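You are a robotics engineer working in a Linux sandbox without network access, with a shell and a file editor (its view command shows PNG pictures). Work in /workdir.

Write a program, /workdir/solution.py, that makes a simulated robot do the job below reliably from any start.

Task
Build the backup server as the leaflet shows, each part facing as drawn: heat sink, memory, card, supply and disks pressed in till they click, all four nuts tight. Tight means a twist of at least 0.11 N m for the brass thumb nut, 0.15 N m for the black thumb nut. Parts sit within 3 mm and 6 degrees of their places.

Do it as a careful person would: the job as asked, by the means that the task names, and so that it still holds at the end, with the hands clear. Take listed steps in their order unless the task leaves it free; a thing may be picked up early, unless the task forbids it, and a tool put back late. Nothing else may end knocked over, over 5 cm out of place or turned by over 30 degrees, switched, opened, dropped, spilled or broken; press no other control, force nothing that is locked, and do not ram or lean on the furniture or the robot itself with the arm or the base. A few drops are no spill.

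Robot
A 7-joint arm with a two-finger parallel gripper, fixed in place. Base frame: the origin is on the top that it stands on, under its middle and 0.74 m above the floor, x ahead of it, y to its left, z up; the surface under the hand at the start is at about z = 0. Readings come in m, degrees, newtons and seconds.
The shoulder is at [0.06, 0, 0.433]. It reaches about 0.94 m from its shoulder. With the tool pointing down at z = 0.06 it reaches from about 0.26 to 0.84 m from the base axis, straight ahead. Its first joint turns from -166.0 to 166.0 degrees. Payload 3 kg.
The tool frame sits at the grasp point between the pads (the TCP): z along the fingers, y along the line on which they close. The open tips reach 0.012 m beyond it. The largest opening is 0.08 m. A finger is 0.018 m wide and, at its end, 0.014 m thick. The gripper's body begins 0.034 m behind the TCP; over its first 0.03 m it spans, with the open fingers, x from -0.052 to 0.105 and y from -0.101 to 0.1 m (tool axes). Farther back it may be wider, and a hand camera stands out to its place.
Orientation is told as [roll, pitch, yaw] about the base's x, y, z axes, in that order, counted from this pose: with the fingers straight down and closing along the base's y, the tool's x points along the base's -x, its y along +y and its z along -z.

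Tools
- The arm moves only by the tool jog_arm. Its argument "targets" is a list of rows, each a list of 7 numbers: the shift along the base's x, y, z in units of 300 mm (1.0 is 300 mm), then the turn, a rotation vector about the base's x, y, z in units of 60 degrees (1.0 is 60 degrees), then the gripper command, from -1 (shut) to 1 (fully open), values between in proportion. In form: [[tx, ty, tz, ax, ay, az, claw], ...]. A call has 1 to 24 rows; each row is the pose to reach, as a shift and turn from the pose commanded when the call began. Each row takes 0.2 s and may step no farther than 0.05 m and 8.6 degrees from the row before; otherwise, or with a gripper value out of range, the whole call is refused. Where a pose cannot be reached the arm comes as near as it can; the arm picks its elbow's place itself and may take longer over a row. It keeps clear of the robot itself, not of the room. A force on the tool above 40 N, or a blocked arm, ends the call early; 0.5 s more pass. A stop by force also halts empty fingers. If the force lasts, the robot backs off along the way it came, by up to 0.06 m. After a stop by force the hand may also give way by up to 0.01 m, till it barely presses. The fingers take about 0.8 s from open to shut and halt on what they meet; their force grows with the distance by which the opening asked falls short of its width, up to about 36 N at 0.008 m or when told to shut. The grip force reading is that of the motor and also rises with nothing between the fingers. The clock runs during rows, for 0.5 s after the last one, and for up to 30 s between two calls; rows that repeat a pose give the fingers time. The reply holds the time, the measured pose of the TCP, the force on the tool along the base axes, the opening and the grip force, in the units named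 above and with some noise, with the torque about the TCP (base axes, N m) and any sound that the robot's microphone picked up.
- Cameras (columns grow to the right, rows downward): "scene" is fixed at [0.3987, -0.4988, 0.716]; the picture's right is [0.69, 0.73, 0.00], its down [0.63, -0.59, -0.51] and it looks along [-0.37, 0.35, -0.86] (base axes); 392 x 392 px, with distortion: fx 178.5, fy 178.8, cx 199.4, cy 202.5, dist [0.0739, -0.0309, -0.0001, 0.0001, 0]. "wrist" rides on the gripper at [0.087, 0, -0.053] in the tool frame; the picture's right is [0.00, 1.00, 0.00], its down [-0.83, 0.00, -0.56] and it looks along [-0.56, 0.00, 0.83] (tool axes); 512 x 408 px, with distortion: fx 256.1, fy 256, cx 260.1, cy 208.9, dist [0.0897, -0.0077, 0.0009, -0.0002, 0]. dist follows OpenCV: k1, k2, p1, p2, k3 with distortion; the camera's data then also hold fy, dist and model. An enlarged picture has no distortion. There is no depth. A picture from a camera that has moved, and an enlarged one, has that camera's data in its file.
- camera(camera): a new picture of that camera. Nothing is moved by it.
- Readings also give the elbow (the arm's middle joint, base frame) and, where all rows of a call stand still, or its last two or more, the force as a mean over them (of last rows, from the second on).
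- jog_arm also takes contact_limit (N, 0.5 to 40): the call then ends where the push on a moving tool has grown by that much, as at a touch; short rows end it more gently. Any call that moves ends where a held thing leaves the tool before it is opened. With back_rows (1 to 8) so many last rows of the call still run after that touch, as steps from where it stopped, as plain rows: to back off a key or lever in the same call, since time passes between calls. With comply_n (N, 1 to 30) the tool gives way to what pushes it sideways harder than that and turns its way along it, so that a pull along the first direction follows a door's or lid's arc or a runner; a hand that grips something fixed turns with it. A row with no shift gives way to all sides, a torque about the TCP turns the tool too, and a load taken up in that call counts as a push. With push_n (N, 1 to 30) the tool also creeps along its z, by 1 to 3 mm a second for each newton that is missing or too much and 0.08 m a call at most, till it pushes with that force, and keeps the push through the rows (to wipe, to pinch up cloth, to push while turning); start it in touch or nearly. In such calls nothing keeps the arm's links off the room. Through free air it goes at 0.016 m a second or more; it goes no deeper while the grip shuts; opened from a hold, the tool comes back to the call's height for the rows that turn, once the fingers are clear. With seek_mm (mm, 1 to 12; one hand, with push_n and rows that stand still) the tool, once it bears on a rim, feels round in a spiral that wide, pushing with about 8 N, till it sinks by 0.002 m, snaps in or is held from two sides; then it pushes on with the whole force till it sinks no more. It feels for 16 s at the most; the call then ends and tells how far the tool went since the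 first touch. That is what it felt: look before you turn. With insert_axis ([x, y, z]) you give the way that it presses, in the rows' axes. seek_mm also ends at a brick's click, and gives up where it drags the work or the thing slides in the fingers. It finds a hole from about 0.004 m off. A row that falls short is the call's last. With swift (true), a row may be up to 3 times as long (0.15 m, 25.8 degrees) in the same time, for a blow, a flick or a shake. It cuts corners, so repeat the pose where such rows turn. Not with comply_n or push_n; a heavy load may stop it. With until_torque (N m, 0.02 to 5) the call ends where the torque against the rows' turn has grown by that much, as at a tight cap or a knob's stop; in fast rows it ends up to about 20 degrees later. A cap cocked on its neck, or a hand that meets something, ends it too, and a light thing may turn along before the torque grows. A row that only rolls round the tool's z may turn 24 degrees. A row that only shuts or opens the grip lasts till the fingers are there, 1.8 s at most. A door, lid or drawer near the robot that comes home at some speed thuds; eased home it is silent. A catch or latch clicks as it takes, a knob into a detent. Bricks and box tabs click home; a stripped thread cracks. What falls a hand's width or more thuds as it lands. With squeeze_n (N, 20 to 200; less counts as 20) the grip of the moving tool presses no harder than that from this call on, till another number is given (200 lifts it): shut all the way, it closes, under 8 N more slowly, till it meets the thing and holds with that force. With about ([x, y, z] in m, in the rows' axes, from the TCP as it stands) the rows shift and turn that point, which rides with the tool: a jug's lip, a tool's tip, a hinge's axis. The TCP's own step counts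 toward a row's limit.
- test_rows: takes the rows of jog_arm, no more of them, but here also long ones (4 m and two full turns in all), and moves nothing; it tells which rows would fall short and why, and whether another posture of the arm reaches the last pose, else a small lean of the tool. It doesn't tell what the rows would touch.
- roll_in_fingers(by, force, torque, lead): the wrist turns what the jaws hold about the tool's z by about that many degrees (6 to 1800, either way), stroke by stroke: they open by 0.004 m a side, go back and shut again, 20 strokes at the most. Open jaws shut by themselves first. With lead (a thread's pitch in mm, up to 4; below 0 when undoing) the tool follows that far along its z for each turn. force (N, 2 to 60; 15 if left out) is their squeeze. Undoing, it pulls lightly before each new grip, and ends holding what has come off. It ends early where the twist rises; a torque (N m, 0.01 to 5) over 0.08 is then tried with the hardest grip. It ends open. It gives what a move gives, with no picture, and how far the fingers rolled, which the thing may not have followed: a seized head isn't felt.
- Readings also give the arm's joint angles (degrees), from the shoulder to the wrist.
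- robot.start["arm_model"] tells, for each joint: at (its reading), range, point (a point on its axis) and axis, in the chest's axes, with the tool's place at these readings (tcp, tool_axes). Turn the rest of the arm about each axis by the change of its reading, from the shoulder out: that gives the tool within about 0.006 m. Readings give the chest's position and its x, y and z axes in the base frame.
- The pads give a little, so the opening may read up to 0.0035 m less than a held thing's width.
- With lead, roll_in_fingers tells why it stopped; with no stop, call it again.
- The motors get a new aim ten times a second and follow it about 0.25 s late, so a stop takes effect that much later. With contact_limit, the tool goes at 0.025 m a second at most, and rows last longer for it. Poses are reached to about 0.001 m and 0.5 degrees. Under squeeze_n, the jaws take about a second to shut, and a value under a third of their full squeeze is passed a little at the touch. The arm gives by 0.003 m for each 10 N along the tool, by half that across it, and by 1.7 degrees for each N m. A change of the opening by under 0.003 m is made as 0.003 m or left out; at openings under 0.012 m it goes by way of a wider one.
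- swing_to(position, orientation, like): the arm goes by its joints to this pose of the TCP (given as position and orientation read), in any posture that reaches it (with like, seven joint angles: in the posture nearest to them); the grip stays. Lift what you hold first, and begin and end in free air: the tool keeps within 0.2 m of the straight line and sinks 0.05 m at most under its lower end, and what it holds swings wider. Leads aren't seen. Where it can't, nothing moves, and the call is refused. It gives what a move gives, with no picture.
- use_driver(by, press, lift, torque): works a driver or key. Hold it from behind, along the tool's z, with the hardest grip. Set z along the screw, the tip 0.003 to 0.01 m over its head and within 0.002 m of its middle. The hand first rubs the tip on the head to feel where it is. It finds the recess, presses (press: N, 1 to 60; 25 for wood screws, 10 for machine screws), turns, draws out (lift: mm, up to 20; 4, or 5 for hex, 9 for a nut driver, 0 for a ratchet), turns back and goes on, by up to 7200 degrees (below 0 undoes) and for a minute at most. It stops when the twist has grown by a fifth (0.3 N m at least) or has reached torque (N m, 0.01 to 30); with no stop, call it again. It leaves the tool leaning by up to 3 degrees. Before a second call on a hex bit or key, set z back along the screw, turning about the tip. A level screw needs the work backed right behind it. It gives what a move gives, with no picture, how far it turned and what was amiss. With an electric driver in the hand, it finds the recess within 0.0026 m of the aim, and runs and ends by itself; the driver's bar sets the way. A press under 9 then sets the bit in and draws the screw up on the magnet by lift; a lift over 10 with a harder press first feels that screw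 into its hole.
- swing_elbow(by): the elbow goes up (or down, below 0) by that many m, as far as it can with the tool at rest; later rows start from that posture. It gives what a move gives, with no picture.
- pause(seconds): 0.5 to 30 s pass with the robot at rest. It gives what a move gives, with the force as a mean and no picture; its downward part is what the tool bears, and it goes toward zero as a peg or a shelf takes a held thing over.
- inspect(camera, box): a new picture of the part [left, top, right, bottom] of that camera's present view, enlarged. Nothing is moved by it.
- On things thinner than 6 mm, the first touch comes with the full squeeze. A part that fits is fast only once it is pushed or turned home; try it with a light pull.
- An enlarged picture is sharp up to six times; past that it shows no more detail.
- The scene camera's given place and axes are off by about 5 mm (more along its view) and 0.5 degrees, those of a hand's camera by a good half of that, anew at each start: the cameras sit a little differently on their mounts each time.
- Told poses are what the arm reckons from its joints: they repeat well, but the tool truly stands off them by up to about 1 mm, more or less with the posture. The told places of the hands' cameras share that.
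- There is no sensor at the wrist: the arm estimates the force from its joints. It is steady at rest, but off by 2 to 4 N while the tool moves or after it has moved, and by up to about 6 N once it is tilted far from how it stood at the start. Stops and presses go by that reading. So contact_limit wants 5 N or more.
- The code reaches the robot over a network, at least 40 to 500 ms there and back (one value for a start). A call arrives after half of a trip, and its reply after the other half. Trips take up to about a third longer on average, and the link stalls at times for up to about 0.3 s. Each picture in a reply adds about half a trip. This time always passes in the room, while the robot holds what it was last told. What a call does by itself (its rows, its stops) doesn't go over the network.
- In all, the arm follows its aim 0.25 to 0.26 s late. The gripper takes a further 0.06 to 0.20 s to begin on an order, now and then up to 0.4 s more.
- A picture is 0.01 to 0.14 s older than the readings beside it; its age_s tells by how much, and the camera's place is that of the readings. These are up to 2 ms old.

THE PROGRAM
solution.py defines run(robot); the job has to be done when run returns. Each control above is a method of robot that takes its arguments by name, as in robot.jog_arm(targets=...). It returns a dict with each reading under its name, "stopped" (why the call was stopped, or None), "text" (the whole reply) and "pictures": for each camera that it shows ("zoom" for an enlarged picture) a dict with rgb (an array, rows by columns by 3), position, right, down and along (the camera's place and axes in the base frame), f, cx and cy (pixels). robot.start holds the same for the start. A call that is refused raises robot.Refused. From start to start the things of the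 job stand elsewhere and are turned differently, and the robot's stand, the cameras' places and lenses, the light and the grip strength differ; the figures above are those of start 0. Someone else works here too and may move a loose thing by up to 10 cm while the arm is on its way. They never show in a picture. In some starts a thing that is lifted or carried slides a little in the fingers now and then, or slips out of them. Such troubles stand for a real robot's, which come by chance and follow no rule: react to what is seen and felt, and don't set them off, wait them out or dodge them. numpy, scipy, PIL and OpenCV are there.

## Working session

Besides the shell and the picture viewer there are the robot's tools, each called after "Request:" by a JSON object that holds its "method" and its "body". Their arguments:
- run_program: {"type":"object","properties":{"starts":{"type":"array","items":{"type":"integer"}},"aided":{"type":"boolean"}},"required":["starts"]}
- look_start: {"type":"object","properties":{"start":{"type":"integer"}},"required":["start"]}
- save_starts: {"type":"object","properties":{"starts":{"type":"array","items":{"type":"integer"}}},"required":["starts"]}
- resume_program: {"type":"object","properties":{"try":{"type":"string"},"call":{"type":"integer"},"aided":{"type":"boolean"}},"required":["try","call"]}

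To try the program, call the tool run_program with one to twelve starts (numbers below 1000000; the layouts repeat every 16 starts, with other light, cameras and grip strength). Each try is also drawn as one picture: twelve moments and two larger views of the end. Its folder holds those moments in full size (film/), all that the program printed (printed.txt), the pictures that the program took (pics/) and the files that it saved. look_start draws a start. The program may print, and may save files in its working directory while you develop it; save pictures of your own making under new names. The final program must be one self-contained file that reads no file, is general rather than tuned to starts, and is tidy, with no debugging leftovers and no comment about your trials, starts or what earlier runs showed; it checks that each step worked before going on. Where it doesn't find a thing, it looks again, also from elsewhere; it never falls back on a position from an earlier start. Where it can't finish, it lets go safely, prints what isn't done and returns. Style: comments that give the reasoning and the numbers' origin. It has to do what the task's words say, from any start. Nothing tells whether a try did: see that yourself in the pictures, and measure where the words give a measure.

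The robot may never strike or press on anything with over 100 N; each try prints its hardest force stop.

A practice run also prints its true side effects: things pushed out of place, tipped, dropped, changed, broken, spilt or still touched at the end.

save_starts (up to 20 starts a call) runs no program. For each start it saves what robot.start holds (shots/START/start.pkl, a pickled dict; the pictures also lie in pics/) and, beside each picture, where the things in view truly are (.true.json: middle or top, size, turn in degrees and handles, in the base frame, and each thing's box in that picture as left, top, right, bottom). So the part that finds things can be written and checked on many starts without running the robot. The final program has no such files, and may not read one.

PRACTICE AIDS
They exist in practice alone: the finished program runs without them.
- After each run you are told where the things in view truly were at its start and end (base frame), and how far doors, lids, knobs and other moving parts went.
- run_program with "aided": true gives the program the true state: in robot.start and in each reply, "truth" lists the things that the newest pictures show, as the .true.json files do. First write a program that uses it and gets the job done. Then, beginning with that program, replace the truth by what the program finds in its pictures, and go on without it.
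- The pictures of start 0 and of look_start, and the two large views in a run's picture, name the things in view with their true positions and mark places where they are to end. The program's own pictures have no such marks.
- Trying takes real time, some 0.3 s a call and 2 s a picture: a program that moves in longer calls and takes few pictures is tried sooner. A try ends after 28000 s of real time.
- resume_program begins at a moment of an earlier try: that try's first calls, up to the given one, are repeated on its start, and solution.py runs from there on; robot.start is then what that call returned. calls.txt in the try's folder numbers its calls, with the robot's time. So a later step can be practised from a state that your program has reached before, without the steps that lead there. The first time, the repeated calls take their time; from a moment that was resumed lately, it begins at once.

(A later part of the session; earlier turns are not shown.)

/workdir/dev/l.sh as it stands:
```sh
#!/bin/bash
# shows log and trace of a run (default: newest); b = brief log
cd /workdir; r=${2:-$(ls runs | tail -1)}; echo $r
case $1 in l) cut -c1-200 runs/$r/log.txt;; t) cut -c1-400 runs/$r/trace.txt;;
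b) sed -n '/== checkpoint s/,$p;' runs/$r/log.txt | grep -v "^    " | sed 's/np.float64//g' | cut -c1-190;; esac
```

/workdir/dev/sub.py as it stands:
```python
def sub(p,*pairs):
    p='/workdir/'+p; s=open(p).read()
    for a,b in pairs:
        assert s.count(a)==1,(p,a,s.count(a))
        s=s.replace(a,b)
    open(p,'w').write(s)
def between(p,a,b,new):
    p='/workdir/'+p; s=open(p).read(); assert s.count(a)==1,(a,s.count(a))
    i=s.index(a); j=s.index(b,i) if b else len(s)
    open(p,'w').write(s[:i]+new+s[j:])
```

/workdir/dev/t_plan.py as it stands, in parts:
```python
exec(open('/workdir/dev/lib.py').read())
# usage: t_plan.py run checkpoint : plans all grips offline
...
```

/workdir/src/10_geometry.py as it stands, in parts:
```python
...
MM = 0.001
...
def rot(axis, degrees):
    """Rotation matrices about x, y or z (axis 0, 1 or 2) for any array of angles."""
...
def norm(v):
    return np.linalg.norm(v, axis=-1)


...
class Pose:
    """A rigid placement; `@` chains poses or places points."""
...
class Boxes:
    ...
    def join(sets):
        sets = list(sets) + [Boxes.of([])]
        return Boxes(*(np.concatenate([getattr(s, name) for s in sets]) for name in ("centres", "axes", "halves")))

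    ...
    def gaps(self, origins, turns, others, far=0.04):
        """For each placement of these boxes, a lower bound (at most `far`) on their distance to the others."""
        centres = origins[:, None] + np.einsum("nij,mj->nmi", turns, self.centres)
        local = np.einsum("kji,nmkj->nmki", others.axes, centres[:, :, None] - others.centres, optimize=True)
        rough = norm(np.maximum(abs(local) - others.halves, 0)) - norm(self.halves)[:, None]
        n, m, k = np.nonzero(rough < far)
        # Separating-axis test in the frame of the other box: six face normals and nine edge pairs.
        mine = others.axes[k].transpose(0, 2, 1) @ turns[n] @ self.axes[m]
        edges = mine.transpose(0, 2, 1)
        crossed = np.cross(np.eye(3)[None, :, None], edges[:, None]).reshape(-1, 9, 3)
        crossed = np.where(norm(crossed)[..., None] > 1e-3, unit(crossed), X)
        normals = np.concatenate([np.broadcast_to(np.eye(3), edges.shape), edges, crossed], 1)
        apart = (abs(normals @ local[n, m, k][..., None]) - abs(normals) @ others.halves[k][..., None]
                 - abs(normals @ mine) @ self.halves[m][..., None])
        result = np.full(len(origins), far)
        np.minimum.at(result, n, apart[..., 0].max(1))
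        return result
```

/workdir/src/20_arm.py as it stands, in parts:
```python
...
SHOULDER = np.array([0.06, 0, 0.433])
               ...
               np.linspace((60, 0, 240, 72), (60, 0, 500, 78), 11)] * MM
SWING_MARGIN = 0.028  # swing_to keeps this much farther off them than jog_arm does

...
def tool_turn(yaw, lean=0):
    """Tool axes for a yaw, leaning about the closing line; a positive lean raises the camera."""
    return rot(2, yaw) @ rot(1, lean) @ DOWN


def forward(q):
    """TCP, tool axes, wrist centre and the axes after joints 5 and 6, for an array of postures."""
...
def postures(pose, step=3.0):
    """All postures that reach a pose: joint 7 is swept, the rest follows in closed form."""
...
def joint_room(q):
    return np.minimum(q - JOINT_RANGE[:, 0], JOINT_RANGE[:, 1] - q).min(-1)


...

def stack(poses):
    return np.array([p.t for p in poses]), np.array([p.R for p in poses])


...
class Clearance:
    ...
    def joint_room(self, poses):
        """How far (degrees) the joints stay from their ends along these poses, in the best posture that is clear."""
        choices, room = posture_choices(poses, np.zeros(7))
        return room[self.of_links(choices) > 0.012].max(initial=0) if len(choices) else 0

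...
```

Request:
{"method": "resume_program", "body": {"try": "027_start3", "call": 736}}

```text
start 3: the program crashed; ended at 1761 s after 359 calls; force stops 1, the hardest at 40 N; side effects: bs top0 is still touched; picture: runs/030_start3/film.png
truly, at the start (base frame, m): server chassis middle [0.298, -0.046, 0.065], turned -90.0 degrees; mainboard middle [0.353, 0.343, 0.02], turned -89.0 degrees; processor middle [0.197, 0.369, 0.019], turned -89.0 degrees; cooling fan middle [0.275, -0.255, 0.033], turned -90.0 degrees; cooling fan middle [0.275, -0.31, 0.033], turned -90.0 degrees; clamp bar middle [0.325, -0.468, 0.013], turned -90.0 degrees; brass thumb nut middle [0.195, 0.234, 0.019], turned -89.0 degrees; brass thumb nut middle [0.197, 0.184, 0.019], turned -89.0 degrees; heat sink middle [0.199, 0.299, 0.024], turned -89.0 degrees; memory module middle [0.401, 0.204, 0.023], turned -89.0 degrees; memory module middle [0.351, 0.203, 0.023], turned -89.0 degrees; network card middle [0.286, 0.201, 0.031], turned -89.0 degrees; power supply middle [0.187, -0.298, 0.028], turned -90.0 degrees; hard disk middle [0.391, -0.275, 0.068], turned -90.0 degrees; hard disk middle [0.345, -0.275, 0.068], turned -90.0 degrees; hard disk middle [0.437, -0.275, 0.068], turned -90.0 degrees
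truly, at the end (base frame, m): server chassis middle [0.298, -0.045, 0.065], turned -91.0 degrees; mainboard middle [0.266, 0.038, 0.026], turned -90.0 degrees; cooling fan middle [0.249, -0.056, 0.033], turned 89.0 degrees; cooling fan middle [0.35, -0.057, 0.033], turned -91.0 degrees; clamp bar middle [0.299, -0.121, 0.114], turned -90.0 degrees; brass thumb nut middle [0.308, -0.016, 0.029], turned -136.0 degrees; heat sink middle [0.235, 0.006, 0.04], turned -90.0 degrees; memory module middle [0.294, 0.054, 0.033], turned -90.0 degrees; memory module middle [0.317, 0.054, 0.033], turned -90.0 degrees; network card middle [0.262, 0.09, 0.041], turned -90.0 degrees; power supply middle [0.373, 0.04, 0.028], turned -90.0 degrees; hard disk middle [0.311, -0.145, 0.068], turned -90.0 degrees; hard disk middle [0.259, -0.144, 0.068], turned -90.0 degrees; hard disk middle [0.233, -0.144, 0.068], turned -90.0 degrees; hard disk middle [0.363, -0.145, 0.068], turned -90.0 degrees; hard disk middle [0.337, -0.145, 0.068], turned -90.0 degrees
black thumb nut: the arm stopped on its way: stopped in row 3: the arm was blocked (arm near the robot's body); the commanded pose is now the measured one
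black thumb nut: the arm stopped on its way: stopped in row 2: the arm was blocked (arm near the robot's body); the commanded pose is now the measured one
black thumb nut: the arm stopped on its way: stopped in row 3: the arm was blocked (arm near the robot's body); the commanded pose is now the measured one
black thumb nut: the arm stopped on its way: stopped in row 1: the arm was blocked (arm near the robot's body); the commanded pose is now the measured one
black thumb nut: the arm stopped on its way: stopped in row 1: the arm was blocked (arm near the robot's body); the commanded pose is now the measured one
Traceback (most recent call last):
  File "solution.py", line 1890, in run
    b.do(step); checkpoint(scene,str(i),b)
    ~~~~^^^^^^
  File "solution.py", line 1817, in do
    raise Trouble("gave up on the " + step.kind.name)
<run_path>.Trouble: gave up on the black thumb nut
```

```bash
cd /workdir && dev/l.sh l | cut -c1-170 | head -150
```

```text
030_start3
choose blue disk 5.54 cost 0.00 width 29.40 lean 0 yaw 180 20
  examine v097 blue disk [0.5, 0.49, 0.35, 0.49, 0.34, 0.49, 0.74, 0.74, 0.44, 0.73, 0.45, 0.73] [ 436.76 -275.11    7.78] -90 0.00
pick blue disk off plan [  0.64 -36.64  -0.26] [  0.    -0.1  179.83]
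choose blue disk 5.74 cost 0.00 width 29.40 lean 0 yaw 0 12
  examine v098 blue disk [0.76, 0.77, 0.49, 0.76, 0.48, 0.76, 0.52, 0.51, 0.38, 0.52, 0.38, 0.52] [ 436.33 -274.87    7.85] -90 0.00
pick blue disk off plan [-0.4   0.21  0.07] [0.01 0.01 0.03]
    settle [ 0.39 -0.3   0.25] [-0.09 -0.11  0.04]
  gripped 30.00 [ 0.61 -0.01  0.05]
swing [  8.  20. -42. 140.  28.  28. -58.] 6
  load v099 0.75 0.75 [-0.84  0.27 -0.38] [ 0.1   0.02 -0.16]
  base v100 0.64 [ 0.72 -0.47 -0.34] [ 0.03 -0.2   0.01]
    settle [ 0.05 -0.2   0.12] [ 0.01 -0.24 -0.14]
  lowered [-0.65  0.1   1.02] [ 0.5  2.1 -0.4]
  pushed 14 [-1.62  0.7  -1.02] [-1.74  2.91 10.04] heard: snap
  seated v101 0.76 [-0.33 -1.4   0.14] [ 0.25 -0.11  0.29]
== checkpoint 11 784 cpu 7.55
choose orange disk 5.80 cost 0.20 width 69.70 lean 0 yaw 0 8
swing [ -70.   32.   34.  124.  147.  -33. -191.] 0
  examine v102 orange disk [0.73, 0.73, 0.47, 0.72, 0.46, 0.72, 0.47, 0.47, 0.35, 0.47, 0.38, 0.47] [ 344.37 -274.83    7.88] -90 0.00
pick orange disk off plan [ 0.22 -0.32 -0.15] [-0.07 -0.03  0.06]
    settle [0.16 0.13 0.58] [0.07 0.19 0.26]
  gripped 69.80 [ 0.44 -0.22  0.72]
swing [-46.   8.   2. 157.  -1.  15. -44.] 6
  load v103 0.74 0.74 [ 0.08  0.02 -0.52] [ 0.21 -0.28 -0.28]
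  base v104 0.56 [-1.72 -0.27  0.33] [ 0.07  0.09 -0.32]
    settle [ 0.2  -0.19  0.08] [ 0.03 -0.05  0.03]
  lowered [-0.   -0.51  0.92] [ 1.1  0.5 -1.6]
  pushed 14 [-0.8   0.63 -1.18] [-0.07  4.21 11.63] heard: snap
  seated v105 0.67 [ 0.52 -0.27  0.01] [-0.39  0.11  0.38]
== checkpoint 12 833 cpu 11.72
choose blue disk 5.80 cost 0.20 width 69.70 lean 0 yaw -1 8
swing [ -75.   16.   50.  156.  138.  -19. -165.] 6
  examine v106 blue disk [0.69, 0.69, 0.46, 0.69, 0.46, 0.68, 0.47, 0.47, 0.38, 0.46, 0.38, 0.46] [ 344.34 -379.74    7.62] -90 0.00
pick blue disk off plan [ 0.02 -0.36 -0.22] [-0.02 -0.   -0.12]
    settle [-0.51  0.09 -0.48] [-0.12  0.08  0.06]
  gripped 70.00 [-0.8  -0.29 -0.32]
  load v107 0.71 0.72 [-0.04  0.16  0.02] [ 0.08 -0.29 -0.38]
  base v108 0.63 [-0.05  0.64 -0.24] [-0.03  0.03  0.09]
    settle [-0.33  0.63 -0.65] [ 0.19 -0.03  0.12]
    settle [-0.03  0.13 -0.25] [ 0.19 -0.03  0.12]
  lowered [ 0.19 -0.19  0.05] [ 0.2  0.2 -4.4]
  seated v109 0.72 [ 0.33  0.28 -0.09] [-0.18 -0.09  0.03]
== checkpoint 13 872 cpu 14.99
choose blue disk 5.57 cost 0.20 width 69.70 lean 0 yaw 0 16
  examine v110 blue disk [0.74, 0.75, 0.47, 0.73, 0.5, 0.73, 0.47, 0.47, 0.38, 0.47, 0.38, 0.47] [ 392.03 -274.22    8.1 ] -90 0.00
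pick blue disk off plan [1.75 0.1  0.18] [-0.02 -0.01  0.  ]
    settle [ 0.02 -0.21 -0.3 ] [-0.11 -0.1   0.1 ]
  gripped 70.00 [ 0.28 -0.88  0.4 ]
  load v111 0.72 0.72 [0.35 0.2  0.04] [ 0.28 -0.17 -0.44]
  base v112 0.64 [0.24 0.02 0.03] [0.11 0.06 0.03]
    settle [ 0.17  0.33 -0.67] [ 0.07 -0.09  0.08]
  lowered [0.13 0.17 1.57] [-0.1  0.3  1.8]
  pushed 14 [-0.1   0.24  0.06] [-0.35  3.29 10.47] heard: snap
  seated v113 0.77 [0.14 0.21 0.03] [-0.29 -0.3   0.07]
== checkpoint 14 900 cpu 18.29
choose orange disk 6.00 cost 0.00 width 29.40 lean 0 yaw 0 4
  examine v114 orange disk [0.74, 0.74, 0.44, 0.73, 0.48, 0.72, 0.48, 0.48, 0.39, 0.48, 0.38, 0.48] [ 391.84 -379.71    8.07] -90 0.00
pick orange disk off plan [ 1.67 -0.38  0.07] [ 0.01 -0.01  0.1 ]
    settle [-0.    0.47  4.36] [-0.19 -0.21  0.07]
    settle [-0.3  -0.23  0.76] [-0.19 -0.21  0.07]
  gripped 30.00 [ 0.3  -0.38  0.24]
  load v115 0.78 0.79 [ 0.11  0.01 -0.29] [ 0.13 -0.11 -0.25]
  base v116 0.75 [-0.24  0.29 -0.24] [ 0.04  0.01 -0.06]
    settle [-0.85  0.05  3.82] [-0.27  0.19 -0.14]
    settle [-0.85 -0.05  1.32] [-0.27  0.19 -0.14]
    settle [-0.15 -0.15  0.42] [-0.27  0.19 -0.14]
  lowered [-0.01  0.15  1.32] [ 0.1 -1.   2. ]
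  pushed 14 [ 0.18 -0.05  0.95] [-0.32  0.28 11.23] 
  pushed 22 [-0.32  0.45 -0.55] [-2.51  6.62 19.22] heard: snap
  seated v117 0.71 [0.21 0.62 0.42] [-0.08 -0.41  0.18]
== checkpoint 15 932 cpu 21.48
choose blue disk 6.00 cost 0.00 width 29.40 lean 0 yaw -1 4
  examine v118 blue disk [0.8, 0.81, 0.51, 0.78, 0.44, 0.78, 0.52, 0.52, 0.37, 0.51, 0.34, 0.51] [ 437.79 -379.42    8.31] -90 0.00
pick blue disk off plan [ 1.78 -0.15  0.36] [0.01 0.01 0.12]
    settle [-0.13  0.92  6.2 ] [-0.27 -0.01  0.07]
    settle [-0.33  0.02  1.7 ] [-0.27 -0.01  0.07]
    settle [-0.43  0.12  1.  ] [-0.27 -0.01  0.07]
    settle [-0.43  0.12  1.  ] [-0.27 -0.01  0.07]
    settle [-0.33  0.12 -0.4 ] [-0.27 -0.01  0.07]
  gripped 30.00 [-0.47 -0.53 -0.3 ]
  load v119 0.81 0.81 [ 0.2  -0.19  0.3 ] [ 0.07 -0.1  -0.16]
  base v120 0.73 [ 0.06 -0.06  0.28] [-0.01 -0.07  0.14]
    settle [-0.35  1.15  6.1 ] [-0.   -0.16 -0.1 ]
    settle [ 0.25 -0.05  1.9 ] [-0.   -0.16 -0.1 ]
    settle [ 0.25 -0.35  1.  ] [-0.   -0.16 -0.1 ]
    settle [ 0.25 -0.35  0.5 ] [-0.   -0.16 -0.1 ]
  lowered [-0.45 -0.35  1.6 ] [0.2 1.3 1.9]
  pushed 14 [ 0.28 -0.45  1.33] [-0.51  1.56 11.54] 
  pushed 22 [0.04 0.15 0.27] [-1.17  4.25 17.75] heard: snap
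  seated v121 0.71 [-0.09  0.36  0.21] [-0.01 -0.29  0.15]
== checkpoint 16 968 cpu 24.64
choose clamp bar 4.13 cost 0.45 width 16.00 lean 0 yaw 0 162
swing [-111.  -60.  102.  157.   87.   58.  -83.] 6
  examine v122 clamp bar [0.96, 0.96, 0.56, 0.96, 0.57, 0.96] [ 324.05 -467.61    7.96] 90 0.00
pick clamp bar off plan [ 0.42  0.42 -0.12] [ 0.01 -0.   -0.08]
    settle [-0.15  0.49 -0.34] [0.1  0.01 0.01]
  gripped 14.60 [-0.45  0.31  0.04]
  load v123 0.85 0.85 [0.78 0.25 0.01] [ 0.05 -0.08  0.01]
  base v124 0.61 [-0.08 -0.8  -0.14] [-0.    0.08 -0.13]
    settle [-0.13 -0.01 -0.24] [ 0.04  0.19 -0.05]
  lowered [0.23 0.51 0.44] [1.7 0.2 0.8]
  seated v125 0.91 [ 0.37 -0.4   0.32] [-0.03  0.03  0.03]
== checkpoint 17 1002 cpu 27.75
choose black thumb nut 5.90 cost 0.00 width 22.50 lean 0 yaw -1 48
  examine v126 black thumb nut [0.74, 0.73, 0.72, 0.3, 0.72, 0.31] [  74.68 -367.71    0.09] 1 0.00
pick black thumb nut off plan [ 0.82 -0.44 -0.01] [-0.02 -0.01 -0.4 ]
    settle [-0.12 -0.    0.49] [-0.11 -0.   -0.2 ]
  gripped 21.00 [-0.48  0.4  -0.09]
swing [ -15.   44.  -55.  149.   87.   34. -148.] 6
TROUBLE 1043 the arm stopped on its way: stopped in row 3: the arm was blocked (arm near the robot's body); the commanded pose is now the measured one
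  load v127 0.55 0.55 [0.55 1.22 0.72] [-0.03  0.15  0.25]
  base v128 0.70 [-1.39 -1.22  0.38] [-0.24  0.02 -0.06]
    settle [-0.11  0.57  0.73] [-0.22 -0.12  0.16]
TROUBLE 1055 the arm stopped on its way: stopped in row 2: the arm was blocked (arm near the robot's body); the commanded pose is now the measured one
TROUBLE 1061 the arm stopped on its way: stopped in row 3: the arm was blocked (arm near the robot's body); the commanded pose is now the measured one
  load v129 0.77 0.77 [-0.02  0.03 -0.22] [ 0.18 -0.03  0.19]
  base v130 0.66 [0.21 0.5  0.1 ] [-0.13 -0.11 -0.03]
TROUBLE 1070 the arm stopped on its way: stopped in row 1: the arm was blocked (arm near the robot's body); the commanded pose is now the measured one
  load v131 0.76 0.77 [0.01 0.21 0.03] [-0.07 -0.06  0.25]
  base v132 0.68 [-0.03 -0.08  0.19] [-0.04 -0.    0.01]
TROUBLE 1079 the arm stopped on its way: stopped in row 1: the arm was blocked (arm near the robot's body); the commanded pose is now the measured one
```

View /workdir/runs/030_start3/film.png

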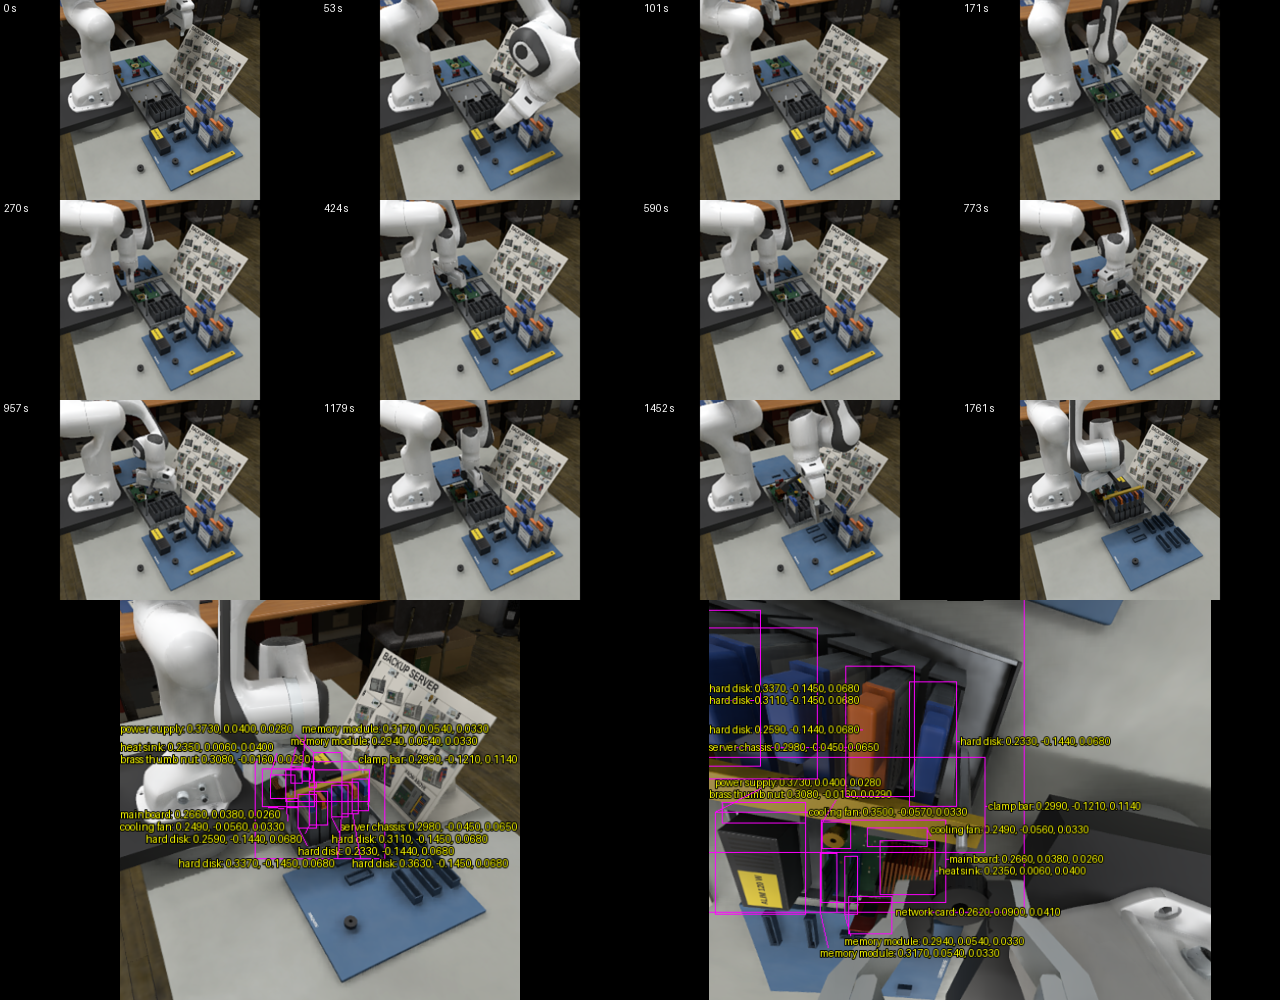

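```bash
cd /workdir && dev/l.sh t | sed -n '/^1028 /,/^1072 /p' | cut -c1-330
```

```text
1028 swing_to 0 {} t 1704.8 [ 317.7 -359.3  256.9] [-18.8, -20.8, 8.2] F [-1.3, 2.5, 0.5] T [-0.18, -0.38, -0.12] w 0.021 41.5 q [  39  -14  -88  159   49   -8 -107] | stops so far: 1, the hardest at 40 N
1029 swing_to 0 {} t 1706.2 [ 338.2 -394.6  286.6] [-21.4, -23.4, 12.3] F [-1.8, 2.7, -0.2] T [-0.04, -0.33, -0.16] w 0.021 42.4 q [ 33 -15 -88 156  20  -5 -87] | stops so far: 1, the hardest at 40 N
1030 swing_to 0 {} t 1707.7 [ 339.9 -415.4  307.7] [-23.8, -22.3, 15.7] F [-1.8, 0.9, 0.2] T [-0.02, -0.32, -0.11] w 0.021 41.4 q [ 28 -16 -90 154 -11  -2 -66] | stops so far: 1, the hardest at 40 N
1031 swing_to 0 {} t 1709.2 [ 321.6 -426.7  317.1] [-26.0, -18.6, 17.8] F [-1.3, 2.5, 1.0] T [-0.16, -0.28, -0.23] w 0.021 42.2 q [ 21 -18 -90 152 -37   1 -50] | stops so far: 1, the hardest at 40 N
1032 swing_to 0 {} t 1710.6 [ 357.1 -365.8  301.2] [-24.4, -19.6, 16.0] F [-1.9, -0.5, 0.6] T [0.12, -0.28, -0.03] w 0.021 41.6 q [ 24 -12 -89 155 -56  -3 -23] | stops so far: 1, the hardest at 40 N
1033 swing_to 0 {} t 1712.1 [ 370.5 -291.4  274.1] [-19.9, -20.3, 13.7] F [-1.8, 0.2, 3.1] T [0.03, -0.28, -0.07] w 0.021 42.4 q [ 25  -7 -86 157 -79  -6   7] | stops so far: 1, the hardest at 40 N
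1034 swing_to 0 {} t 1713.6 [ 351.9 -218.2  241.9] [-12.4, -19.2, 10.1] F [-0.9, 0.5, 0.8] T [-0.11, -0.23, -0.13] w 0.021 42.2 q [ 22  -3 -80 160 -98 -10  33] | stops so far: 1, the hardest at 40 N
1035 swing_to 0 {} t 1715.2 [ 301.8 -158.   212.4] [-4.6, -13.3, 5.7] F [-0.6, 1.5, 1.0] T [-0.07, -0.31, -0.18] w 0.021 42.0 q [  23    2  -76  160 -128  -13   72] | stops so far: 1, the hardest at 40 N
1036 swing_to 0 {} t 1716.5 [ 228.2 -123.3  196. ] [0.0, -3.0, 0.8] F [1.0, -0.4, 0.4] T [0.06, 0.01, -0.12] w 0.021 41.8 q [  37    7  -88  163 -148  -17   98] | stops so far: 1, the hardest at 40 N
-- swing_to {'position': [0.209, -0.12, 0.195], 'orientation': [0.327, 0.149, -0.331], 'like': [37.899, 7.738, -86.955, 163.826, -153.634, -17.865, 106.0]} REFUSED it found no way there; nothing moved
-- swing_to {'position': [0.209, -0.12, 0.195], 'orientation': [0.327, 0.149, -0.331], 'like': [37.899, 7.738, -86.955, 163.826, -153.634, -17.865, 106.0]} REFUSED it found no way there; nothing moved
-- swing_to {'position': [0.209, -0.12, 0.195], 'orientation': [0.327, 0.149, -0.331], 'like': [37.899, 7.738, -86.955, 163.826, -153.634, -17.865, 106.0]} REFUSED it found no way there; nothing moved
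1037 swing_to 0 {} t 1717.6 [ 222.5 -121.5  195.9] [0.2, -2.0, 0.6] F [0.4, 0.9, -1.0] T [-0.08, -0.16, -0.07] w 0.021 42.1 q [  38    8  -88  164 -148  -18   99] | stops so far: 1, the hardest at 40 N
1038 swing_to 0 {} t 1718.5 [ 215.5 -120.4  195.4] [0.1, -0.9, 0.2] F [0.6, 0.9, 0.7] T [-0.04, -0.16, -0.12] w 0.021 42.3 q [  41   10  -93  165 -145  -18   94] | stops so far: 1, the hardest at 40 N
-- swing_to {'position': [0.209, -0.12, 0.195], 'orientation': [0.327, 0.149, -0.331], 'like': [37.899, 7.738, -86.955, 163.826, -153.634, -17.865, 106.0]} REFUSED it found no way there; nothing moved
-- swing_to {'position': [0.303, -0.107, 0.206], 'orientation': [1.648, -12.042, 1.399], 'like': [43.305, 6.69, -91.607, 165.317, -114.902, -18.666, 67.609]} REFUSED it found no way there; nothing moved
1039 swing_to 0 {} t 1719.9 [ 260.9 -111.3  199.4] [1.3, -6.6, 0.8] F [0.4, 0.9, -0.4] T [0.0, -0.14, -0.16] w 0.021 42.0 q [  44    9  -94  166 -128  -19   78] | stops so far: 1, the hardest at 40 N
-- swing_to {'position': [0.303, -0.107, 0.206], 'orientation': [1.648, -12.042, 1.399], 'like': [43.305, 6.69, -91.607, 165.317, -114.902, -18.666, 67.609]} REFUSED it found no way there; nothing moved
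-- swing_to {'position': [0.282, -0.108, 0.202], 'orientation': [1.616, -9.3, 1.14], 'like': [42.828, 7.442, -91.93, 165.213, -122.351, -18.55, 74.332]} REFUSED it found no way there; nothing moved
-- swing_to {'position': [0.267, -0.109, 0.2], 'orientation': [1.454, -7.444, 0.951], 'like': [42.511, 7.944, -92.146, 165.143, -127.318, -18.472, 78.814]} REFUSED it found no way there; nothing moved
1040 test_rows every row is in reach
1041 jog_arm 11 {} t 1723.1 [ 224.6 -132.6  185.6] [0.4, 0.3, -0.5] F [0.7, 0.7, 0.1] T [-0.02, 0.07, 0.0] w 0.021 41.7  | roll: [0.0, -320.0] / stops so far: 1, the hardest at 40 N
1042 test_rows every row is in reach
1043 jog_arm 3 {} t 1724.8 [ 209.3 -119.4  178.2] [0.4, 0.4, -0.4] F [-1.4, 0.3, -1.3] T [-0.06, -0.2, -0.1] w 0.021 41.8  | roll: [20.0, -320.0] / stops so far: 2, the hardest at 40 N / stopped in row 3: the arm was blocked (arm near the robot's body); the commanded pose is now the measured one
1044 test_rows every row is in reach
1045 jog_arm 3 {} t 1726.3 [ 209.7 -119.9  196.8] [0.5, 0.3, -0.5] F [-0.7, 0.4, -1.1] T [0.0, -0.17, -0.06] w 0.021 42.1  | mean force: [-0.95, 0.62, -0.52] / roll: [0.0, -40.0] / stops so far: 2, the hardest at 40 N
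1046 test_rows would fall short: row 1, 2, 3, 4, 5, 6, 7, 8, 9 (row 1: the arm would meet the robot's body; short by 0.03 m and 0.0 degrees; another posture of the arm reaches the last pose)
1047 test_rows every row is in reach
1048 jog_arm 24 {} t 1732.2 [ 213.4 -124.   197.3] [0.0, -0.2, 128.7] F [0.7, 0.9, 1.1] T [-0.09, -0.04, -0.13] w 0.021 42.1  | roll: [70.0, -190.0] / stops so far: 2, the hardest at 40 N
1049 jog_arm 3 {} t 1733.4 [ 208.7 -121.2  183.7] [0.0, -0.2, 134.6] F [1.6, 1.4, 0.1] T [-0.15, 0.07, -0.17] w 0.021 42.0  | roll: [40.0, -190.0] / stops so far: 2, the hardest at 40 N
1050 test_rows every row is in reach
1051 jog_arm 3 {} t 1734.7 [ 208.7 -120.8  164.1] [0.0, -0.3, 134.5] F [0.6, 1.0, 0.5] T [-0.03, -0.11, -0.05] w 0.021 42.0  | roll: [0.0, -190.0] / stops so far: 2, the hardest at 40 N
1052 v127
1053 v128
1054 jog_arm 3 {} t 1736.5 [ 209.1 -122.   156. ] [0.2, -0.5, 134.2] F [-0.3, 0.7, 0.6] T [-0.04, -0.17, -0.03] w 0.021 41.9  | roll: [0.0, -190.0] / stops so far: 2, the hardest at 40 N
1055 jog_arm 2 {} t 1738.3 [ 209.5 -122.2  156.2] [0.2, -0.3, 134.3] F [-0.3, 1.0, -0.1] T [-0.08, -0.2, -0.07] w 0.021 42.1  | roll: [0.0, -190.0] / stops so far: 3, the hardest at 40 N / stopped in row 2: the arm was blocked (arm near the robot's body); the commanded pose is now the measured one
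1056 test_rows every row is in reach
1057 jog_arm 4 {} t 1740.8 [ 210.9 -122.8  186.6] [0.2, -0.3, 134.4] F [0.7, -0.1, -1.3] T [-0.09, -0.12, -0.06] w 0.021 42.3  | mean force: [-0.29, 1.03, -1.06] / roll: [50.0, -190.0] / stops so far: 3, the hardest at 40 N
1058 test_rows every row is in reach
1059 jog_arm 11 {} t 1744.0 [ 210.6 -123.1  185.2] [0.3, -0.3, 104.6] F [-0.9, 3.0, 0.9] T [-0.28, -0.24, -0.21] w 0.021 42.4  | roll: [10.0, -220.0] / stops so far: 3, the hardest at 40 N
1060 test_rows every row is in reach
1061 jog_arm 3 {} t 1745.5 [ 210.4 -122.9  182.9] [0.3, -0.3, 104.6] F [-1.0, 1.3, -2.2] T [-0.08, -0.11, -0.16] w 0.021 42.0  | roll: [20.0, -220.0] / stops so far: 4, the hardest at 40 N / stopped in row 3: the arm was blocked (arm near the robot's body); the commanded pose is now the measured one
1062 test_rows every row is in reach
1063 jog_arm 3 {} t 1747.0 [ 210.5 -123.   183.1] [0.2, -0.3, 104.6] F [-1.0, 1.3, -2.1] T [-0.08, -0.11, -0.17] w 0.021 42.1  | mean force: [-0.94, 1.26, -2.17] / roll: [20.0, -220.0] / stops so far: 4, the hardest at 40 N
1064 test_rows every row is in reach
1065 jog_arm 11 {} t 1750.3 [ 208.7 -122.   184.9] [0.2, -0.3, 104.6] F [0.1, 0.7, 0.5] T [-0.02, -0.07, -0.15] w 0.021 41.6  | mean force: [0.1, 0.7, 0.48] / roll: [20.0, -220.0] / stops so far: 4, the hardest at 40 N
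1066 test_rows every row is in reach
1067 jog_arm 3 {} t 1751.9 [ 209.4 -122.   164.9] [0.2, -0.3, 104.6] F [1.3, 0.4, 1.2] T [-0.06, 0.02, -0.1] w 0.021 41.7  | roll: [0.0, -220.0] / stops so far: 4, the hardest at 40 N
1068 v129
1069 v130
1070 jog_arm 2 {} t 1753.6 [ 209.3 -122.   164.8] [0.3, -0.3, 104.6] F [0.1, 0.1, -0.1] T [-0.06, -0.11, -0.12] w 0.021 41.8  | roll: [0.0, -220.0] / stops so far: 5, the hardest at 40 N / stopped in row 1: the arm was blocked (arm near the robot's body); the commanded pose is now the measured one
1071 test_rows every row is in reach
1072 jog_arm 3 {} t 1755.1 [ 209.3 -122.1  184.6] [0.3, -0.3, 104.6] F [0.7, 1.0, -1.1] T [-0.13, -0.02, -0.17] w 0.021 41.9  | mean force: [0.12, 0.71, -0.51] / roll: [40.0, -220.0] / stops so far: 5, the hardest at 40 N
```

```bash
cd /workdir && dev/l.sh t | sed -n '/^858 /,/^872 /p' | cut -c1-300; dev/l.sh t | grep -n -i "stopped\|refused" | cut -c1-260 | head -30
```

```text
858 jog_arm 11 {} t 1496.7 [ 301.7 -155.6  188.7] [0.2, 0.1, -0.9] F [0.2, 0.1, -0.9] T [0.03, -0.11, -0.04] w 0.07 41.9  | mean force: [0.31, -0.11, -1.0] / roll: [200.0, -150.0] / stops so far: 1, the hardest at 40 N
859 test_rows every row is in reach
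860 jog_arm 3 {} t 1498.0 [ 285.5 -144.9  169.3] [0.3, 0.1, -0.7] F [0.4, 0.4, -1.6] T [-0.07, -0.05, 0.01] w 0.07 41.6  | roll: [200.0, -130.0] / stops so far: 1, the hardest at 40 N
861 v107
862 v108
863 jog_arm 3 {} t 1499.8 [ 285.3 -144.8  161.3] [0.3, 0.1, -0.3] F [0.1, 2.0, 0.2] T [-0.3, -0.02, -0.01] w 0.07 42.1  | roll: [200.0, -140.0] / stops so far: 1, the hardest at 40 N
864 jog_arm 2 {} t 1500.8 [ 285.  -144.3  160.9] [0.3, 0.1, -0.3] F [0.3, 2.2, 0.7] T [-0.32, -0.01, 0.0] w 0.07 41.9  | roll: [200.0, -140.0] / stops so far: 1, the hardest at 40 N
865 jog_arm 17 {'contact_limit': 7} t 1504.8 [ 285.  -144.2  101.7] [0.2, 0.0, -0.3] F [0.2, 0.2, -4.4] T [-0.09, 0.02, 0.08] w 0.07 42.2  | roll: [230.0, -110.0] / heard: snap / stops so far: 1, the hardest at 40 N / stopped in row 17: the force on the tool changed by as much as was asked; the comm
866 jog_arm 2 {} t 1505.8 [ 285.1 -144.2  101.7] [0.2, 0.1, -0.3] F [-0.4, 0.3, -5.0] T [-0.09, -0.03, 0.03] w 0.07 42.2  | roll: [230.0, -110.0] / stops so far: 1, the hardest at 40 N
867 jog_arm 2 {} t 1507.8 [ 285.1 -144.2  101.6] [0.2, 0.1, -0.3] F [0.4, -0.6, 1.6] T [0.05, -0.05, 0.02] w 0.075 0.1  | mean force: [0.38, -0.42, 1.29] / roll: [230.0, -110.0] / stops so far: 1, the hardest at 40 N
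868 jog_arm 6 {} t 1509.6 [ 285.3 -144.4  122.9] [0.2, 0.1, -0.3] F [-0.6, 0.6, 0.0] T [-0.03, -0.11, -0.04] w 0.075 0.1  | roll: [220.0, -110.0] / stops so far: 1, the hardest at 40 N
869 jog_arm 3 {} t 1510.8 [ 285.5 -144.7  152.9] [0.2, 0.1, -0.3] F [0.1, 2.2, -1.9] T [-0.2, -0.05, -0.07] w 0.075 0.2  | roll: [200.0, -140.0] / stops so far: 1, the hardest at 40 N
870 v109
871 test_rows every row is in reach
872 jog_arm 3 {} t 1512.8 [ 285.2 -144.1  172.9] [0.2, 0.2, -0.3] F [1.2, 0.9, -0.5] T [0.03, -0.06, -0.11] w 0.075 0.0  | mean force: [1.1, 0.98, -0.56] / roll: [200.0, -130.0] / stops so far: 1, the hardest at 40 N
41:776 jog_arm 17 {'contact_limit': 7} t 1400.0 [ 235.7 -162.5  123.3] [0.2, 0.3, 0.0] F [0.5, 2.1, -0.4] T [-0.12, -0.11, -0.04] w 0.03 41.3  | roll: [320.0, -80.0] / stops so far: 1, the hardest at 40 N / stopped in row 17: the force on the tool changed by a
90:825 jog_arm 17 {'contact_limit': 7} t 1460.0 [ 260.6 -145.2  104.4] [0.4, 0.1, -0.2] F [1.1, 0.5, -1.6] T [-0.18, -0.05, -0.16] w 0.0698 42.3  | roll: [310.0, -90.0] / stops so far: 1, the hardest at 40 N / stopped in row 17: the force on the tool changed b
130:865 jog_arm 17 {'contact_limit': 7} t 1504.8 [ 285.  -144.2  101.7] [0.2, 0.0, -0.3] F [0.2, 0.2, -4.4] T [-0.09, 0.02, 0.08] w 0.07 42.2  | roll: [230.0, -110.0] / heard: snap / stops so far: 1, the hardest at 40 N / stopped in row 17: the force on the to
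157:892 jog_arm 17 {'contact_limit': 7} t 1539.6 [ 312.9 -144.6  103.9] [0.5, 0.5, -0.2] F [-0.1, 0.3, 1.8] T [-0.01, -0.08, -0.06] w 0.07 41.9  | roll: [210.0, -120.0] / stops so far: 1, the hardest at 40 N / stopped in row 17: the force on the tool changed b
188:923 jog_arm 17 {'contact_limit': 7} t 1579.0 [ 338.6 -163.2  123.3] [0.8, 0.7, -0.3] F [0.1, -1.0, 2.0] T [-0.09, -0.18, -0.05] w 0.03 41.7  | roll: [200.0, -120.0] / stops so far: 1, the hardest at 40 N / stopped in row 17: the force on the tool changed b
224:959 jog_arm 17 {'contact_limit': 7} t 1624.9 [ 363.5 -163.3  122.8] [0.6, 0.3, -0.2] F [0.2, 1.3, 1.9] T [-0.02, -0.16, -0.07] w 0.03 42.2  | roll: [200.0, -120.0] / stops so far: 1, the hardest at 40 N / stopped in row 17: the force on the tool changed by
261:996 jog_arm 16 {'contact_limit': 7} t 1669.5 [ 298.9 -120.7  126.1] [0.0, -0.1, -0.5] F [1.7, 0.2, 0.8] T [0.03, -0.02, 0.03] w 0.0146 42.2  | roll: [210.0, -120.0] / stops so far: 1, the hardest at 40 N / stopped in row 16: the force on the tool changed b
289:-- swing_to {'position': [0.209, -0.12, 0.195], 'orientation': [0.327, 0.149, -0.331], 'like': [63.028, -8.397, -91.684, 163.988, 152.544, -17.966, -182.0]} REFUSED it found no way there; nothing moved
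291:-- swing_to {'position': [0.209, -0.12, 0.195], 'orientation': [0.327, 0.149, -0.331], 'like': [63.028, -8.397, -91.684, 163.988, 152.544, -17.966, -182.0]} REFUSED it found no way there; nothing moved
292:-- swing_to {'position': [0.209, -0.12, 0.195], 'orientation': [0.327, 0.149, -0.331], 'like': [63.028, -8.397, -91.684, 163.988, 152.544, -17.966, -182.0]} REFUSED it found no way there; nothing moved
294:-- swing_to {'position': [0.209, -0.12, 0.195], 'orientation': [0.327, 0.149, -0.331], 'like': [63.028, -8.397, -91.684, 163.988, 152.544, -17.966, -182.0]} REFUSED it found no way there; nothing moved
295:-- swing_to {'position': [0.209, -0.12, 0.195], 'orientation': [0.327, 0.149, -0.331], 'like': [59.879, -12.447, -84.894, 166.052, 140.853, -19.493, -167.0]} REFUSED it found no way there; nothing moved
296:-- swing_to {'position': [0.209, -0.12, 0.195], 'orientation': [0.327, 0.149, -0.331], 'like': [59.879, -12.447, -84.894, 166.052, 140.853, -19.493, -167.0]} REFUSED it found no way there; nothing moved
297:-- swing_to {'position': [0.209, -0.12, 0.195], 'orientation': [0.327, 0.149, -0.331], 'like': [59.879, -12.447, -84.894, 166.052, 140.853, -19.493, -167.0]} REFUSED it found no way there; nothing moved
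298:-- swing_to {'position': [0.211, -0.128, 0.195], 'orientation': [-0.849, -0.52, -0.533], 'like': [58.59, -11.174, -84.447, 165.726, 140.527, -18.547, -167.4]} REFUSED it found no way there; nothing moved
310:-- swing_to {'position': [0.209, -0.12, 0.195], 'orientation': [0.327, 0.149, -0.331], 'like': [37.899, 7.738, -86.955, 163.826, -153.634, -17.865, 106.0]} REFUSED it found no way there; nothing moved
311:-- swing_to {'position': [0.209, -0.12, 0.195], 'orientation': [0.327, 0.149, -0.331], 'like': [37.899, 7.738, -86.955, 163.826, -153.634, -17.865, 106.0]} REFUSED it found no way there; nothing moved
312:-- swing_to {'position': [0.209, -0.12, 0.195], 'orientation': [0.327, 0.149, -0.331], 'like': [37.899, 7.738, -86.955, 163.826, -153.634, -17.865, 106.0]} REFUSED it found no way there; nothing moved
315:-- swing_to {'position': [0.209, -0.12, 0.195], 'orientation': [0.327, 0.149, -0.331], 'like': [37.899, 7.738, -86.955, 163.826, -153.634, -17.865, 106.0]} REFUSED it found no way there; nothing moved
316:-- swing_to {'position': [0.303, -0.107, 0.206], 'orientation': [1.648, -12.042, 1.399], 'like': [43.305, 6.69, -91.607, 165.317, -114.902, -18.666, 67.609]} REFUSED it found no way there; nothing moved
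318:-- swing_to {'position': [0.303, -0.107, 0.206], 'orientation': [1.648, -12.042, 1.399], 'like': [43.305, 6.69, -91.607, 165.317, -114.902, -18.666, 67.609]} REFUSED it found no way there; nothing moved
319:-- swing_to {'position': [0.282, -0.108, 0.202], 'orientation': [1.616, -9.3, 1.14], 'like': [42.828, 7.442, -91.93, 165.213, -122.351, -18.55, 74.332]} REFUSED it found no way there; nothing moved
320:-- swing_to {'position': [0.267, -0.109, 0.2], 'orientation': [1.454, -7.444, 0.951], 'like': [42.511, 7.944, -92.146, 165.143, -127.318, -18.472, 78.814]} REFUSED it found no way there; nothing moved
324:1043 jog_arm 3 {} t 1724.8 [ 209.3 -119.4  178.2] [0.4, 0.4, -0.4] F [-1.4, 0.3, -1.3] T [-0.06, -0.2, -0.1] w 0.021 41.8  | roll: [20.0, -320.0] / stops so far: 2, the hardest at 40 N / stopped in row 3: the arm was blocked (arm near the robot's body); th
336:1055 jog_arm 2 {} t 1738.3 [ 209.5 -122.2  156.2] [0.2, -0.3, 134.3] F [-0.3, 1.0, -0.1] T [-0.08, -0.2, -0.07] w 0.021 42.1  | roll: [0.0, -190.0] / stops so far: 3, the hardest at 40 N / stopped in row 2: the arm was blocked (arm near the robot's body); 
342:1061 jog_arm 3 {} t 1745.5 [ 210.4 -122.9  182.9] [0.3, -0.3, 104.6] F [-1.0, 1.3, -2.2] T [-0.08, -0.11, -0.16] w 0.021 42.0  | roll: [20.0, -220.0] / stops so far: 4, the hardest at 40 N / stopped in row 3: the arm was blocked (arm near the robot's body)
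351:1070 jog_arm 2 {} t 1753.6 [ 209.3 -122.   164.8] [0.3, -0.3, 104.6] F [0.1, 0.1, -0.1] T [-0.06, -0.11, -0.12] w 0.021 41.8  | roll: [0.0, -220.0] / stops so far: 5, the hardest at 40 N / stopped in row 1: the arm was blocked (arm near the robot's body); 
360:1079 jog_arm 2 {} t 1761.3 [ 209.1 -121.5  165.4] [-0.1, 0.0, 104.1] F [0.4, 1.0, 1.0] T [-0.16, -0.05, -0.18] w 0.021 41.4  | roll: [0.0, -220.0] / stops so far: 6, the hardest at 40 N / stopped in row 1: the arm was blocked (arm near the robot's body); t
```

```bash
cd /workdir && export OPENBLAS_NUM_THREADS=1 && head -c 600 runs/030_start3/calls.txt; echo; tail -3 runs/030_start3/calls.txt | cut -c1-300; cat > /tmp/a.py <<'EOF'
exec(open('/workdir/dev/lib.py').read())
import ast
acc=[];ref=[]
for f in sorted(glob.glob('/workdir/runs/*/trace.txt')):
    for l in open(f):
        if l.startswith('-- swing_to') and 'like' in l and '{' in l:
            d=ast.literal_eval(l[l.index('{'):l.index('}')+1]); ref.append(d['like'])
        elif ' swing_to ' in l and ' q [' in l:
            acc.append([float(x) for x in l.split(' q [')[1].split(']')[0].split()])
acc=np.array(acc); ref=np.unique(np.array(ref),axis=0); print(len(acc),len(ref))
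np.savez('/tmp/sw.npz',acc=acc,ref=ref)
def gap(q,s):
    _,_,w,fifth,sixth=forward(q)
    b5=np.array([(0,s*85,0,46),(0,s*85,-60,40),(0,s*75,-120,35),(0,s*30,-200,55),(0,0,-260,57),(0,s*45,0,48)])*MM
    b6=np.array([(0,0,0,52),(-88,0,-40,46),(-88,0,0,46),(-44,0,0,48),(-88,0,60,45)])*MM
    P=np.concatenate([w[:,None]+np.einsum('nij,mj->nmi',fifth,b5[:,:3]),w[:,None]+np.einsum('nij,mj->nmi',sixth,b6[:,:3])],1); r=np.r_[b5[:,3],b6[:,3]]
    c=np.array([(0,y,0,56) for y in (-74,-37,0,37,74)]+[(0,0,-z,57) for z in (40,80,120,160,200)]+[(0,-45,-50,56)])*MM
    C=SHOULDER+np.einsum('nij,mj->nmi',rot(2,q[:,0]),c[:,:3])
    d=norm(P[:,:,None]-C[:,None])-r[:,None]-c[:,3]
    d=d.reshape(len(q),-1); k=d.argmin(1)
    return d.min(1)/MM,k//len(c),k%len(c)
for s in (1,-1):
    g,i,j=gap(acc,s); o=np.argsort(g)[:14]; print('acc',s,[(round(g[k]),int(i[k]),int(j[k])) for k in o])
    g,i,j=gap(ref,s); o=np.argsort(g); print('ref',s,[(round(g[k]),int(i[k]),int(j[k])) for k in o])
EOF
python3 /tmp/a.py
```

```text
1 1.6 s jog_arm
2 1.7 s test_rows
3 4.5 s jog_arm
4 4.6 s inspect
5 5.7 s test_rows
6 10.3 s jog_arm
7 10.4 s inspect
8 10.6 s test_rows
9 15.0 s jog_arm
10 15.1 s inspect
11 15.3 s test_rows
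12 19.7 s jog_arm
13 19.8 s inspect
14 20.0 s test_rows
15 24.4 s jog_arm
16 24.5 s inspect
17 28.8 s jog_arm
18 28.8 s test_rows
19 28.9 s test_rows
20 29.0 s test_rows
21 29.1 s test_rows
22 29.2 s test_rows
23 29.3 s test_rows
24 30.9 s swing_to
25 32.4 s swing_to
26 33.9 s swing_to
27 35.4 s swing_to
28 35.5 s test_rows
29 35.5 s inspect
30 35.7 s inspect
31 35.9 s inspect
32 36.1 s inspect
33 37.7 s 
1077 1759.8 s inspect
1078 1760.2 s inspect
1079 1761.3 s jog_arm
266 15
acc 1 [(19, 7, 0), (21, 1, 0), (22, 7, 0), (23, 7, 0), (23, 7, 0), (23, 1, 0), (28, 7, 0), (41, 1, 0), (45, 1, 0), (48, 7, 0), (49, 1, 0), (51, 7, 0), (54, 7, 0), (64, 7, 0)]
ref 1 [(-8, 1, 4), (-1, 1, 4), (7, 1, 0), (16, 1, 0), (18, 7, 0), (19, 7, 0), (19, 7, 0), (19, 7, 0), (23, 1, 0), (94, 7, 5), (99, 1, 4), (126, 6, 4), (177, 7, 4), (186, 7, 4), (192, 7, 5)]
acc -1 [(-6, 1, 0), (-5, 1, 0), (-5, 1, 0), (-5, 1, 0), (-5, 1, 0), (1, 1, 0), (3, 1, 0), (4, 1, 0), (5, 1, 0), (6, 1, 0), (6, 1, 0), (9, 1, 0), (11, 1, 0), (11, 1, 0)]
ref -1 [(18, 7, 0), (19, 7, 0), (19, 7, 0), (19, 7, 0), (38, 7, 0), (41, 1, 3), (44, 7, 0), (49, 7, 4), (53, 7, 0), (80, 6, 4), (94, 7, 5), (130, 1, 4), (159, 7, 4), (164, 2, 4), (192, 7, 5)]
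```

```bash
cd /workdir && export OPENBLAS_NUM_THREADS=1 && cat > /tmp/e.py <<'EOF'
exec(open('/workdir/dev/sub.py').read())
sub('src/20_arm.py',
("""SWING_MARGIN = 0.028""","""# With the elbow folded, the wrist comes close to the shoulder's housing. Balls after joint 1, joint 5 and joint 6:
HOUSING = np.array([(0, y, 0, 56) for y in (-74, -37, 0, 37, 74)] + [(0, 0, -z, 57) for z in range(40, 201, 40)]) * MM
FOREARM_BALLS = np.array([(0, 85, 0, 46), (0, 45, 0, 48), (0, 85, -60, 40), (0, 75, -120, 35), (0, 30, -200, 55)]) * MM
WRIST_BALLS = np.array([(0, 0, 0, 52), (-44, 0, 0, 48), (-88, 0, -40, 46), (-88, 0, 0, 46), (-88, 0, 60, 45)]) * MM
LINK_MARGIN = 0.016  # the arm stops when these come about this close
SWING_MARGIN = 0.028"""),
("""def stack(poses):""","""def shoulder_gaps(q):
    \"\"\"Distance of the forearm and the wrist from the shoulder's housing, for an array of postures.\"\"\"
    _, _, wrist, fifth, sixth = forward(q)
    balls = np.concatenate([fifth @ FOREARM_BALLS[:, :3].T, sixth @ WRIST_BALLS[:, :3].T], 2) + (wrist - SHOULDER)[..., None]
    apart = norm((rot(2, -q[:, 0]) @ balls).transpose(0, 2, 1)[:, :, None] - HOUSING[:, :3])
    return (apart - np.r_[FOREARM_BALLS, WRIST_BALLS][:, 3:] - HOUSING[:, 3]).min((1, 2))


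def stack(poses):"""))
EOF
python3 /tmp/e.py; cat > /tmp/a.py <<'EOF'
exec(open('/workdir/dev/lib.py').read())
for P in ([0.209,-0.121,0.14],[0.185,-0.10,0.14]):
  print(P)
  for lean in (-32,-24,-16,-8,0,8,16,24,32):
    row=[]
    for yaw in range(-180,180,30):
        q=postures(Pose(P,tool_turn(yaw,lean)))
        if not len(q): row.append('    -    '); continue
        g=shoulder_gaps(q)/MM; r=joint_room(q); ok=r>3
        row.append('%3d/%3d%%'%(g[ok].max(),100*(g[ok]>25).mean()) if ok.any() else '    x    ')
    print('%4d'%lean,' '.join('%9s'%x for x in row))
EOF
python3 /tmp/a.py
```

```text
[0.209, -0.121, 0.14]
 -32   89/ 37%  129/ 83%   93/ 84%   25/  7%     -         -        5/  0%   60/ 78%  116/100%   74/ 50%  115/ 63%  117/ 55%
 -24  139/ 66%  118/100%   80/ 75%   19/  0%     -         -      -12/  0%   45/ 85%  107/100%  132/100%  -18/  0%  -14/  0%
 -16  123/100%  108/ 84%   59/ 79%   31/ 36%     x         x       40/ 35%   48/ 91%  100/ 96%  117/100%  128/100%  130/100%
  -8  106/ 85%   98/ 82%   69/ 83%   69/ 70%   57/ 32%   53/ 27%   63/ 62%   79/100%   90/100%  103/ 89%  109/ 94%  110/ 92%
   0   89/100%   89/100%   89/100%   89/100%   89/100%   89/100%   89/100%   89/100%   89/100%   89/100%   89/100%   89/100%
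   8   63/ 62%   79/100%   90/100%  103/100%  109/ 94%  110/ 90%  106/ 85%   98/ 81%   69/ 77%   69/100%   57/ 34%   53/ 33%
  16   40/ 31%   48/ 94%  100/100%  117/100%  128/100%  130/100%  123/100%  108/ 84%   58/ 75%   31/ 62%     x         x    
  24    2/  0%   45/ 90%  107/100%  132/100%   71/ 60%   71/ 45%  139/ 57%  118/100%   80/ 72%   19/  0%     -         -    
  32    5/  0%   60/ 90%  116/100%   74/ 50%  115/ 70%  117/ 71%   89/ 56%  129/ 83%   93/ 83%   25/  9%     -         -    
[0.185, -0.1, 0.14]
 -32   63/ 40%  100/100%   65/ 73%   13/  0%     -         -         x       43/ 79%   86/100%  115/100%  -13/  0%  -15/  0%
 -24  108/100%   88/ 89%   48/ 77%   -1/  0%     -         -         -       23/  0%   77/ 96%  100/100%  114/100%  117/100%
 -16   91/ 85%   77/ 72%   31/ 67%     x         -         -         x       17/  0%   65/100%   86/ 92%   96/100%   98/100%
  -8   74/ 85%   66/ 81%   44/ 56%   38/ 29%     x         x       32/ 66%   18/  0%   51/100%   72/100%   77/ 90%   78/ 88%
   0   57/100%   57/100%   57/100%   57/100%   57/100%   57/100%   57/100%   57/100%   57/100%   57/100%   57/100%   57/100%
   8   32/ 66%   48/ 52%   51/100%   72/100%   77/ 95%   78/ 85%   74/ 84%   66/ 80%   44/ 56%   38/ 29%     x         x    
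  16     x       19/  0%   65/100%   86/100%   96/100%   98/100%   91/ 84%   77/ 72%   31/ 59%     x         -         -    
  24     -       23/  0%   77/100%  100/100%  114/100%  117/100%  108/100%   88/ 89%   48/ 75%   -1/  0%     -         -    
  32     x       43/ 82%   86/100%  115/100%   72/ 52%   74/ 50%   63/ 40%  100/100%   65/ 73%   13/  0%     -         -    
```

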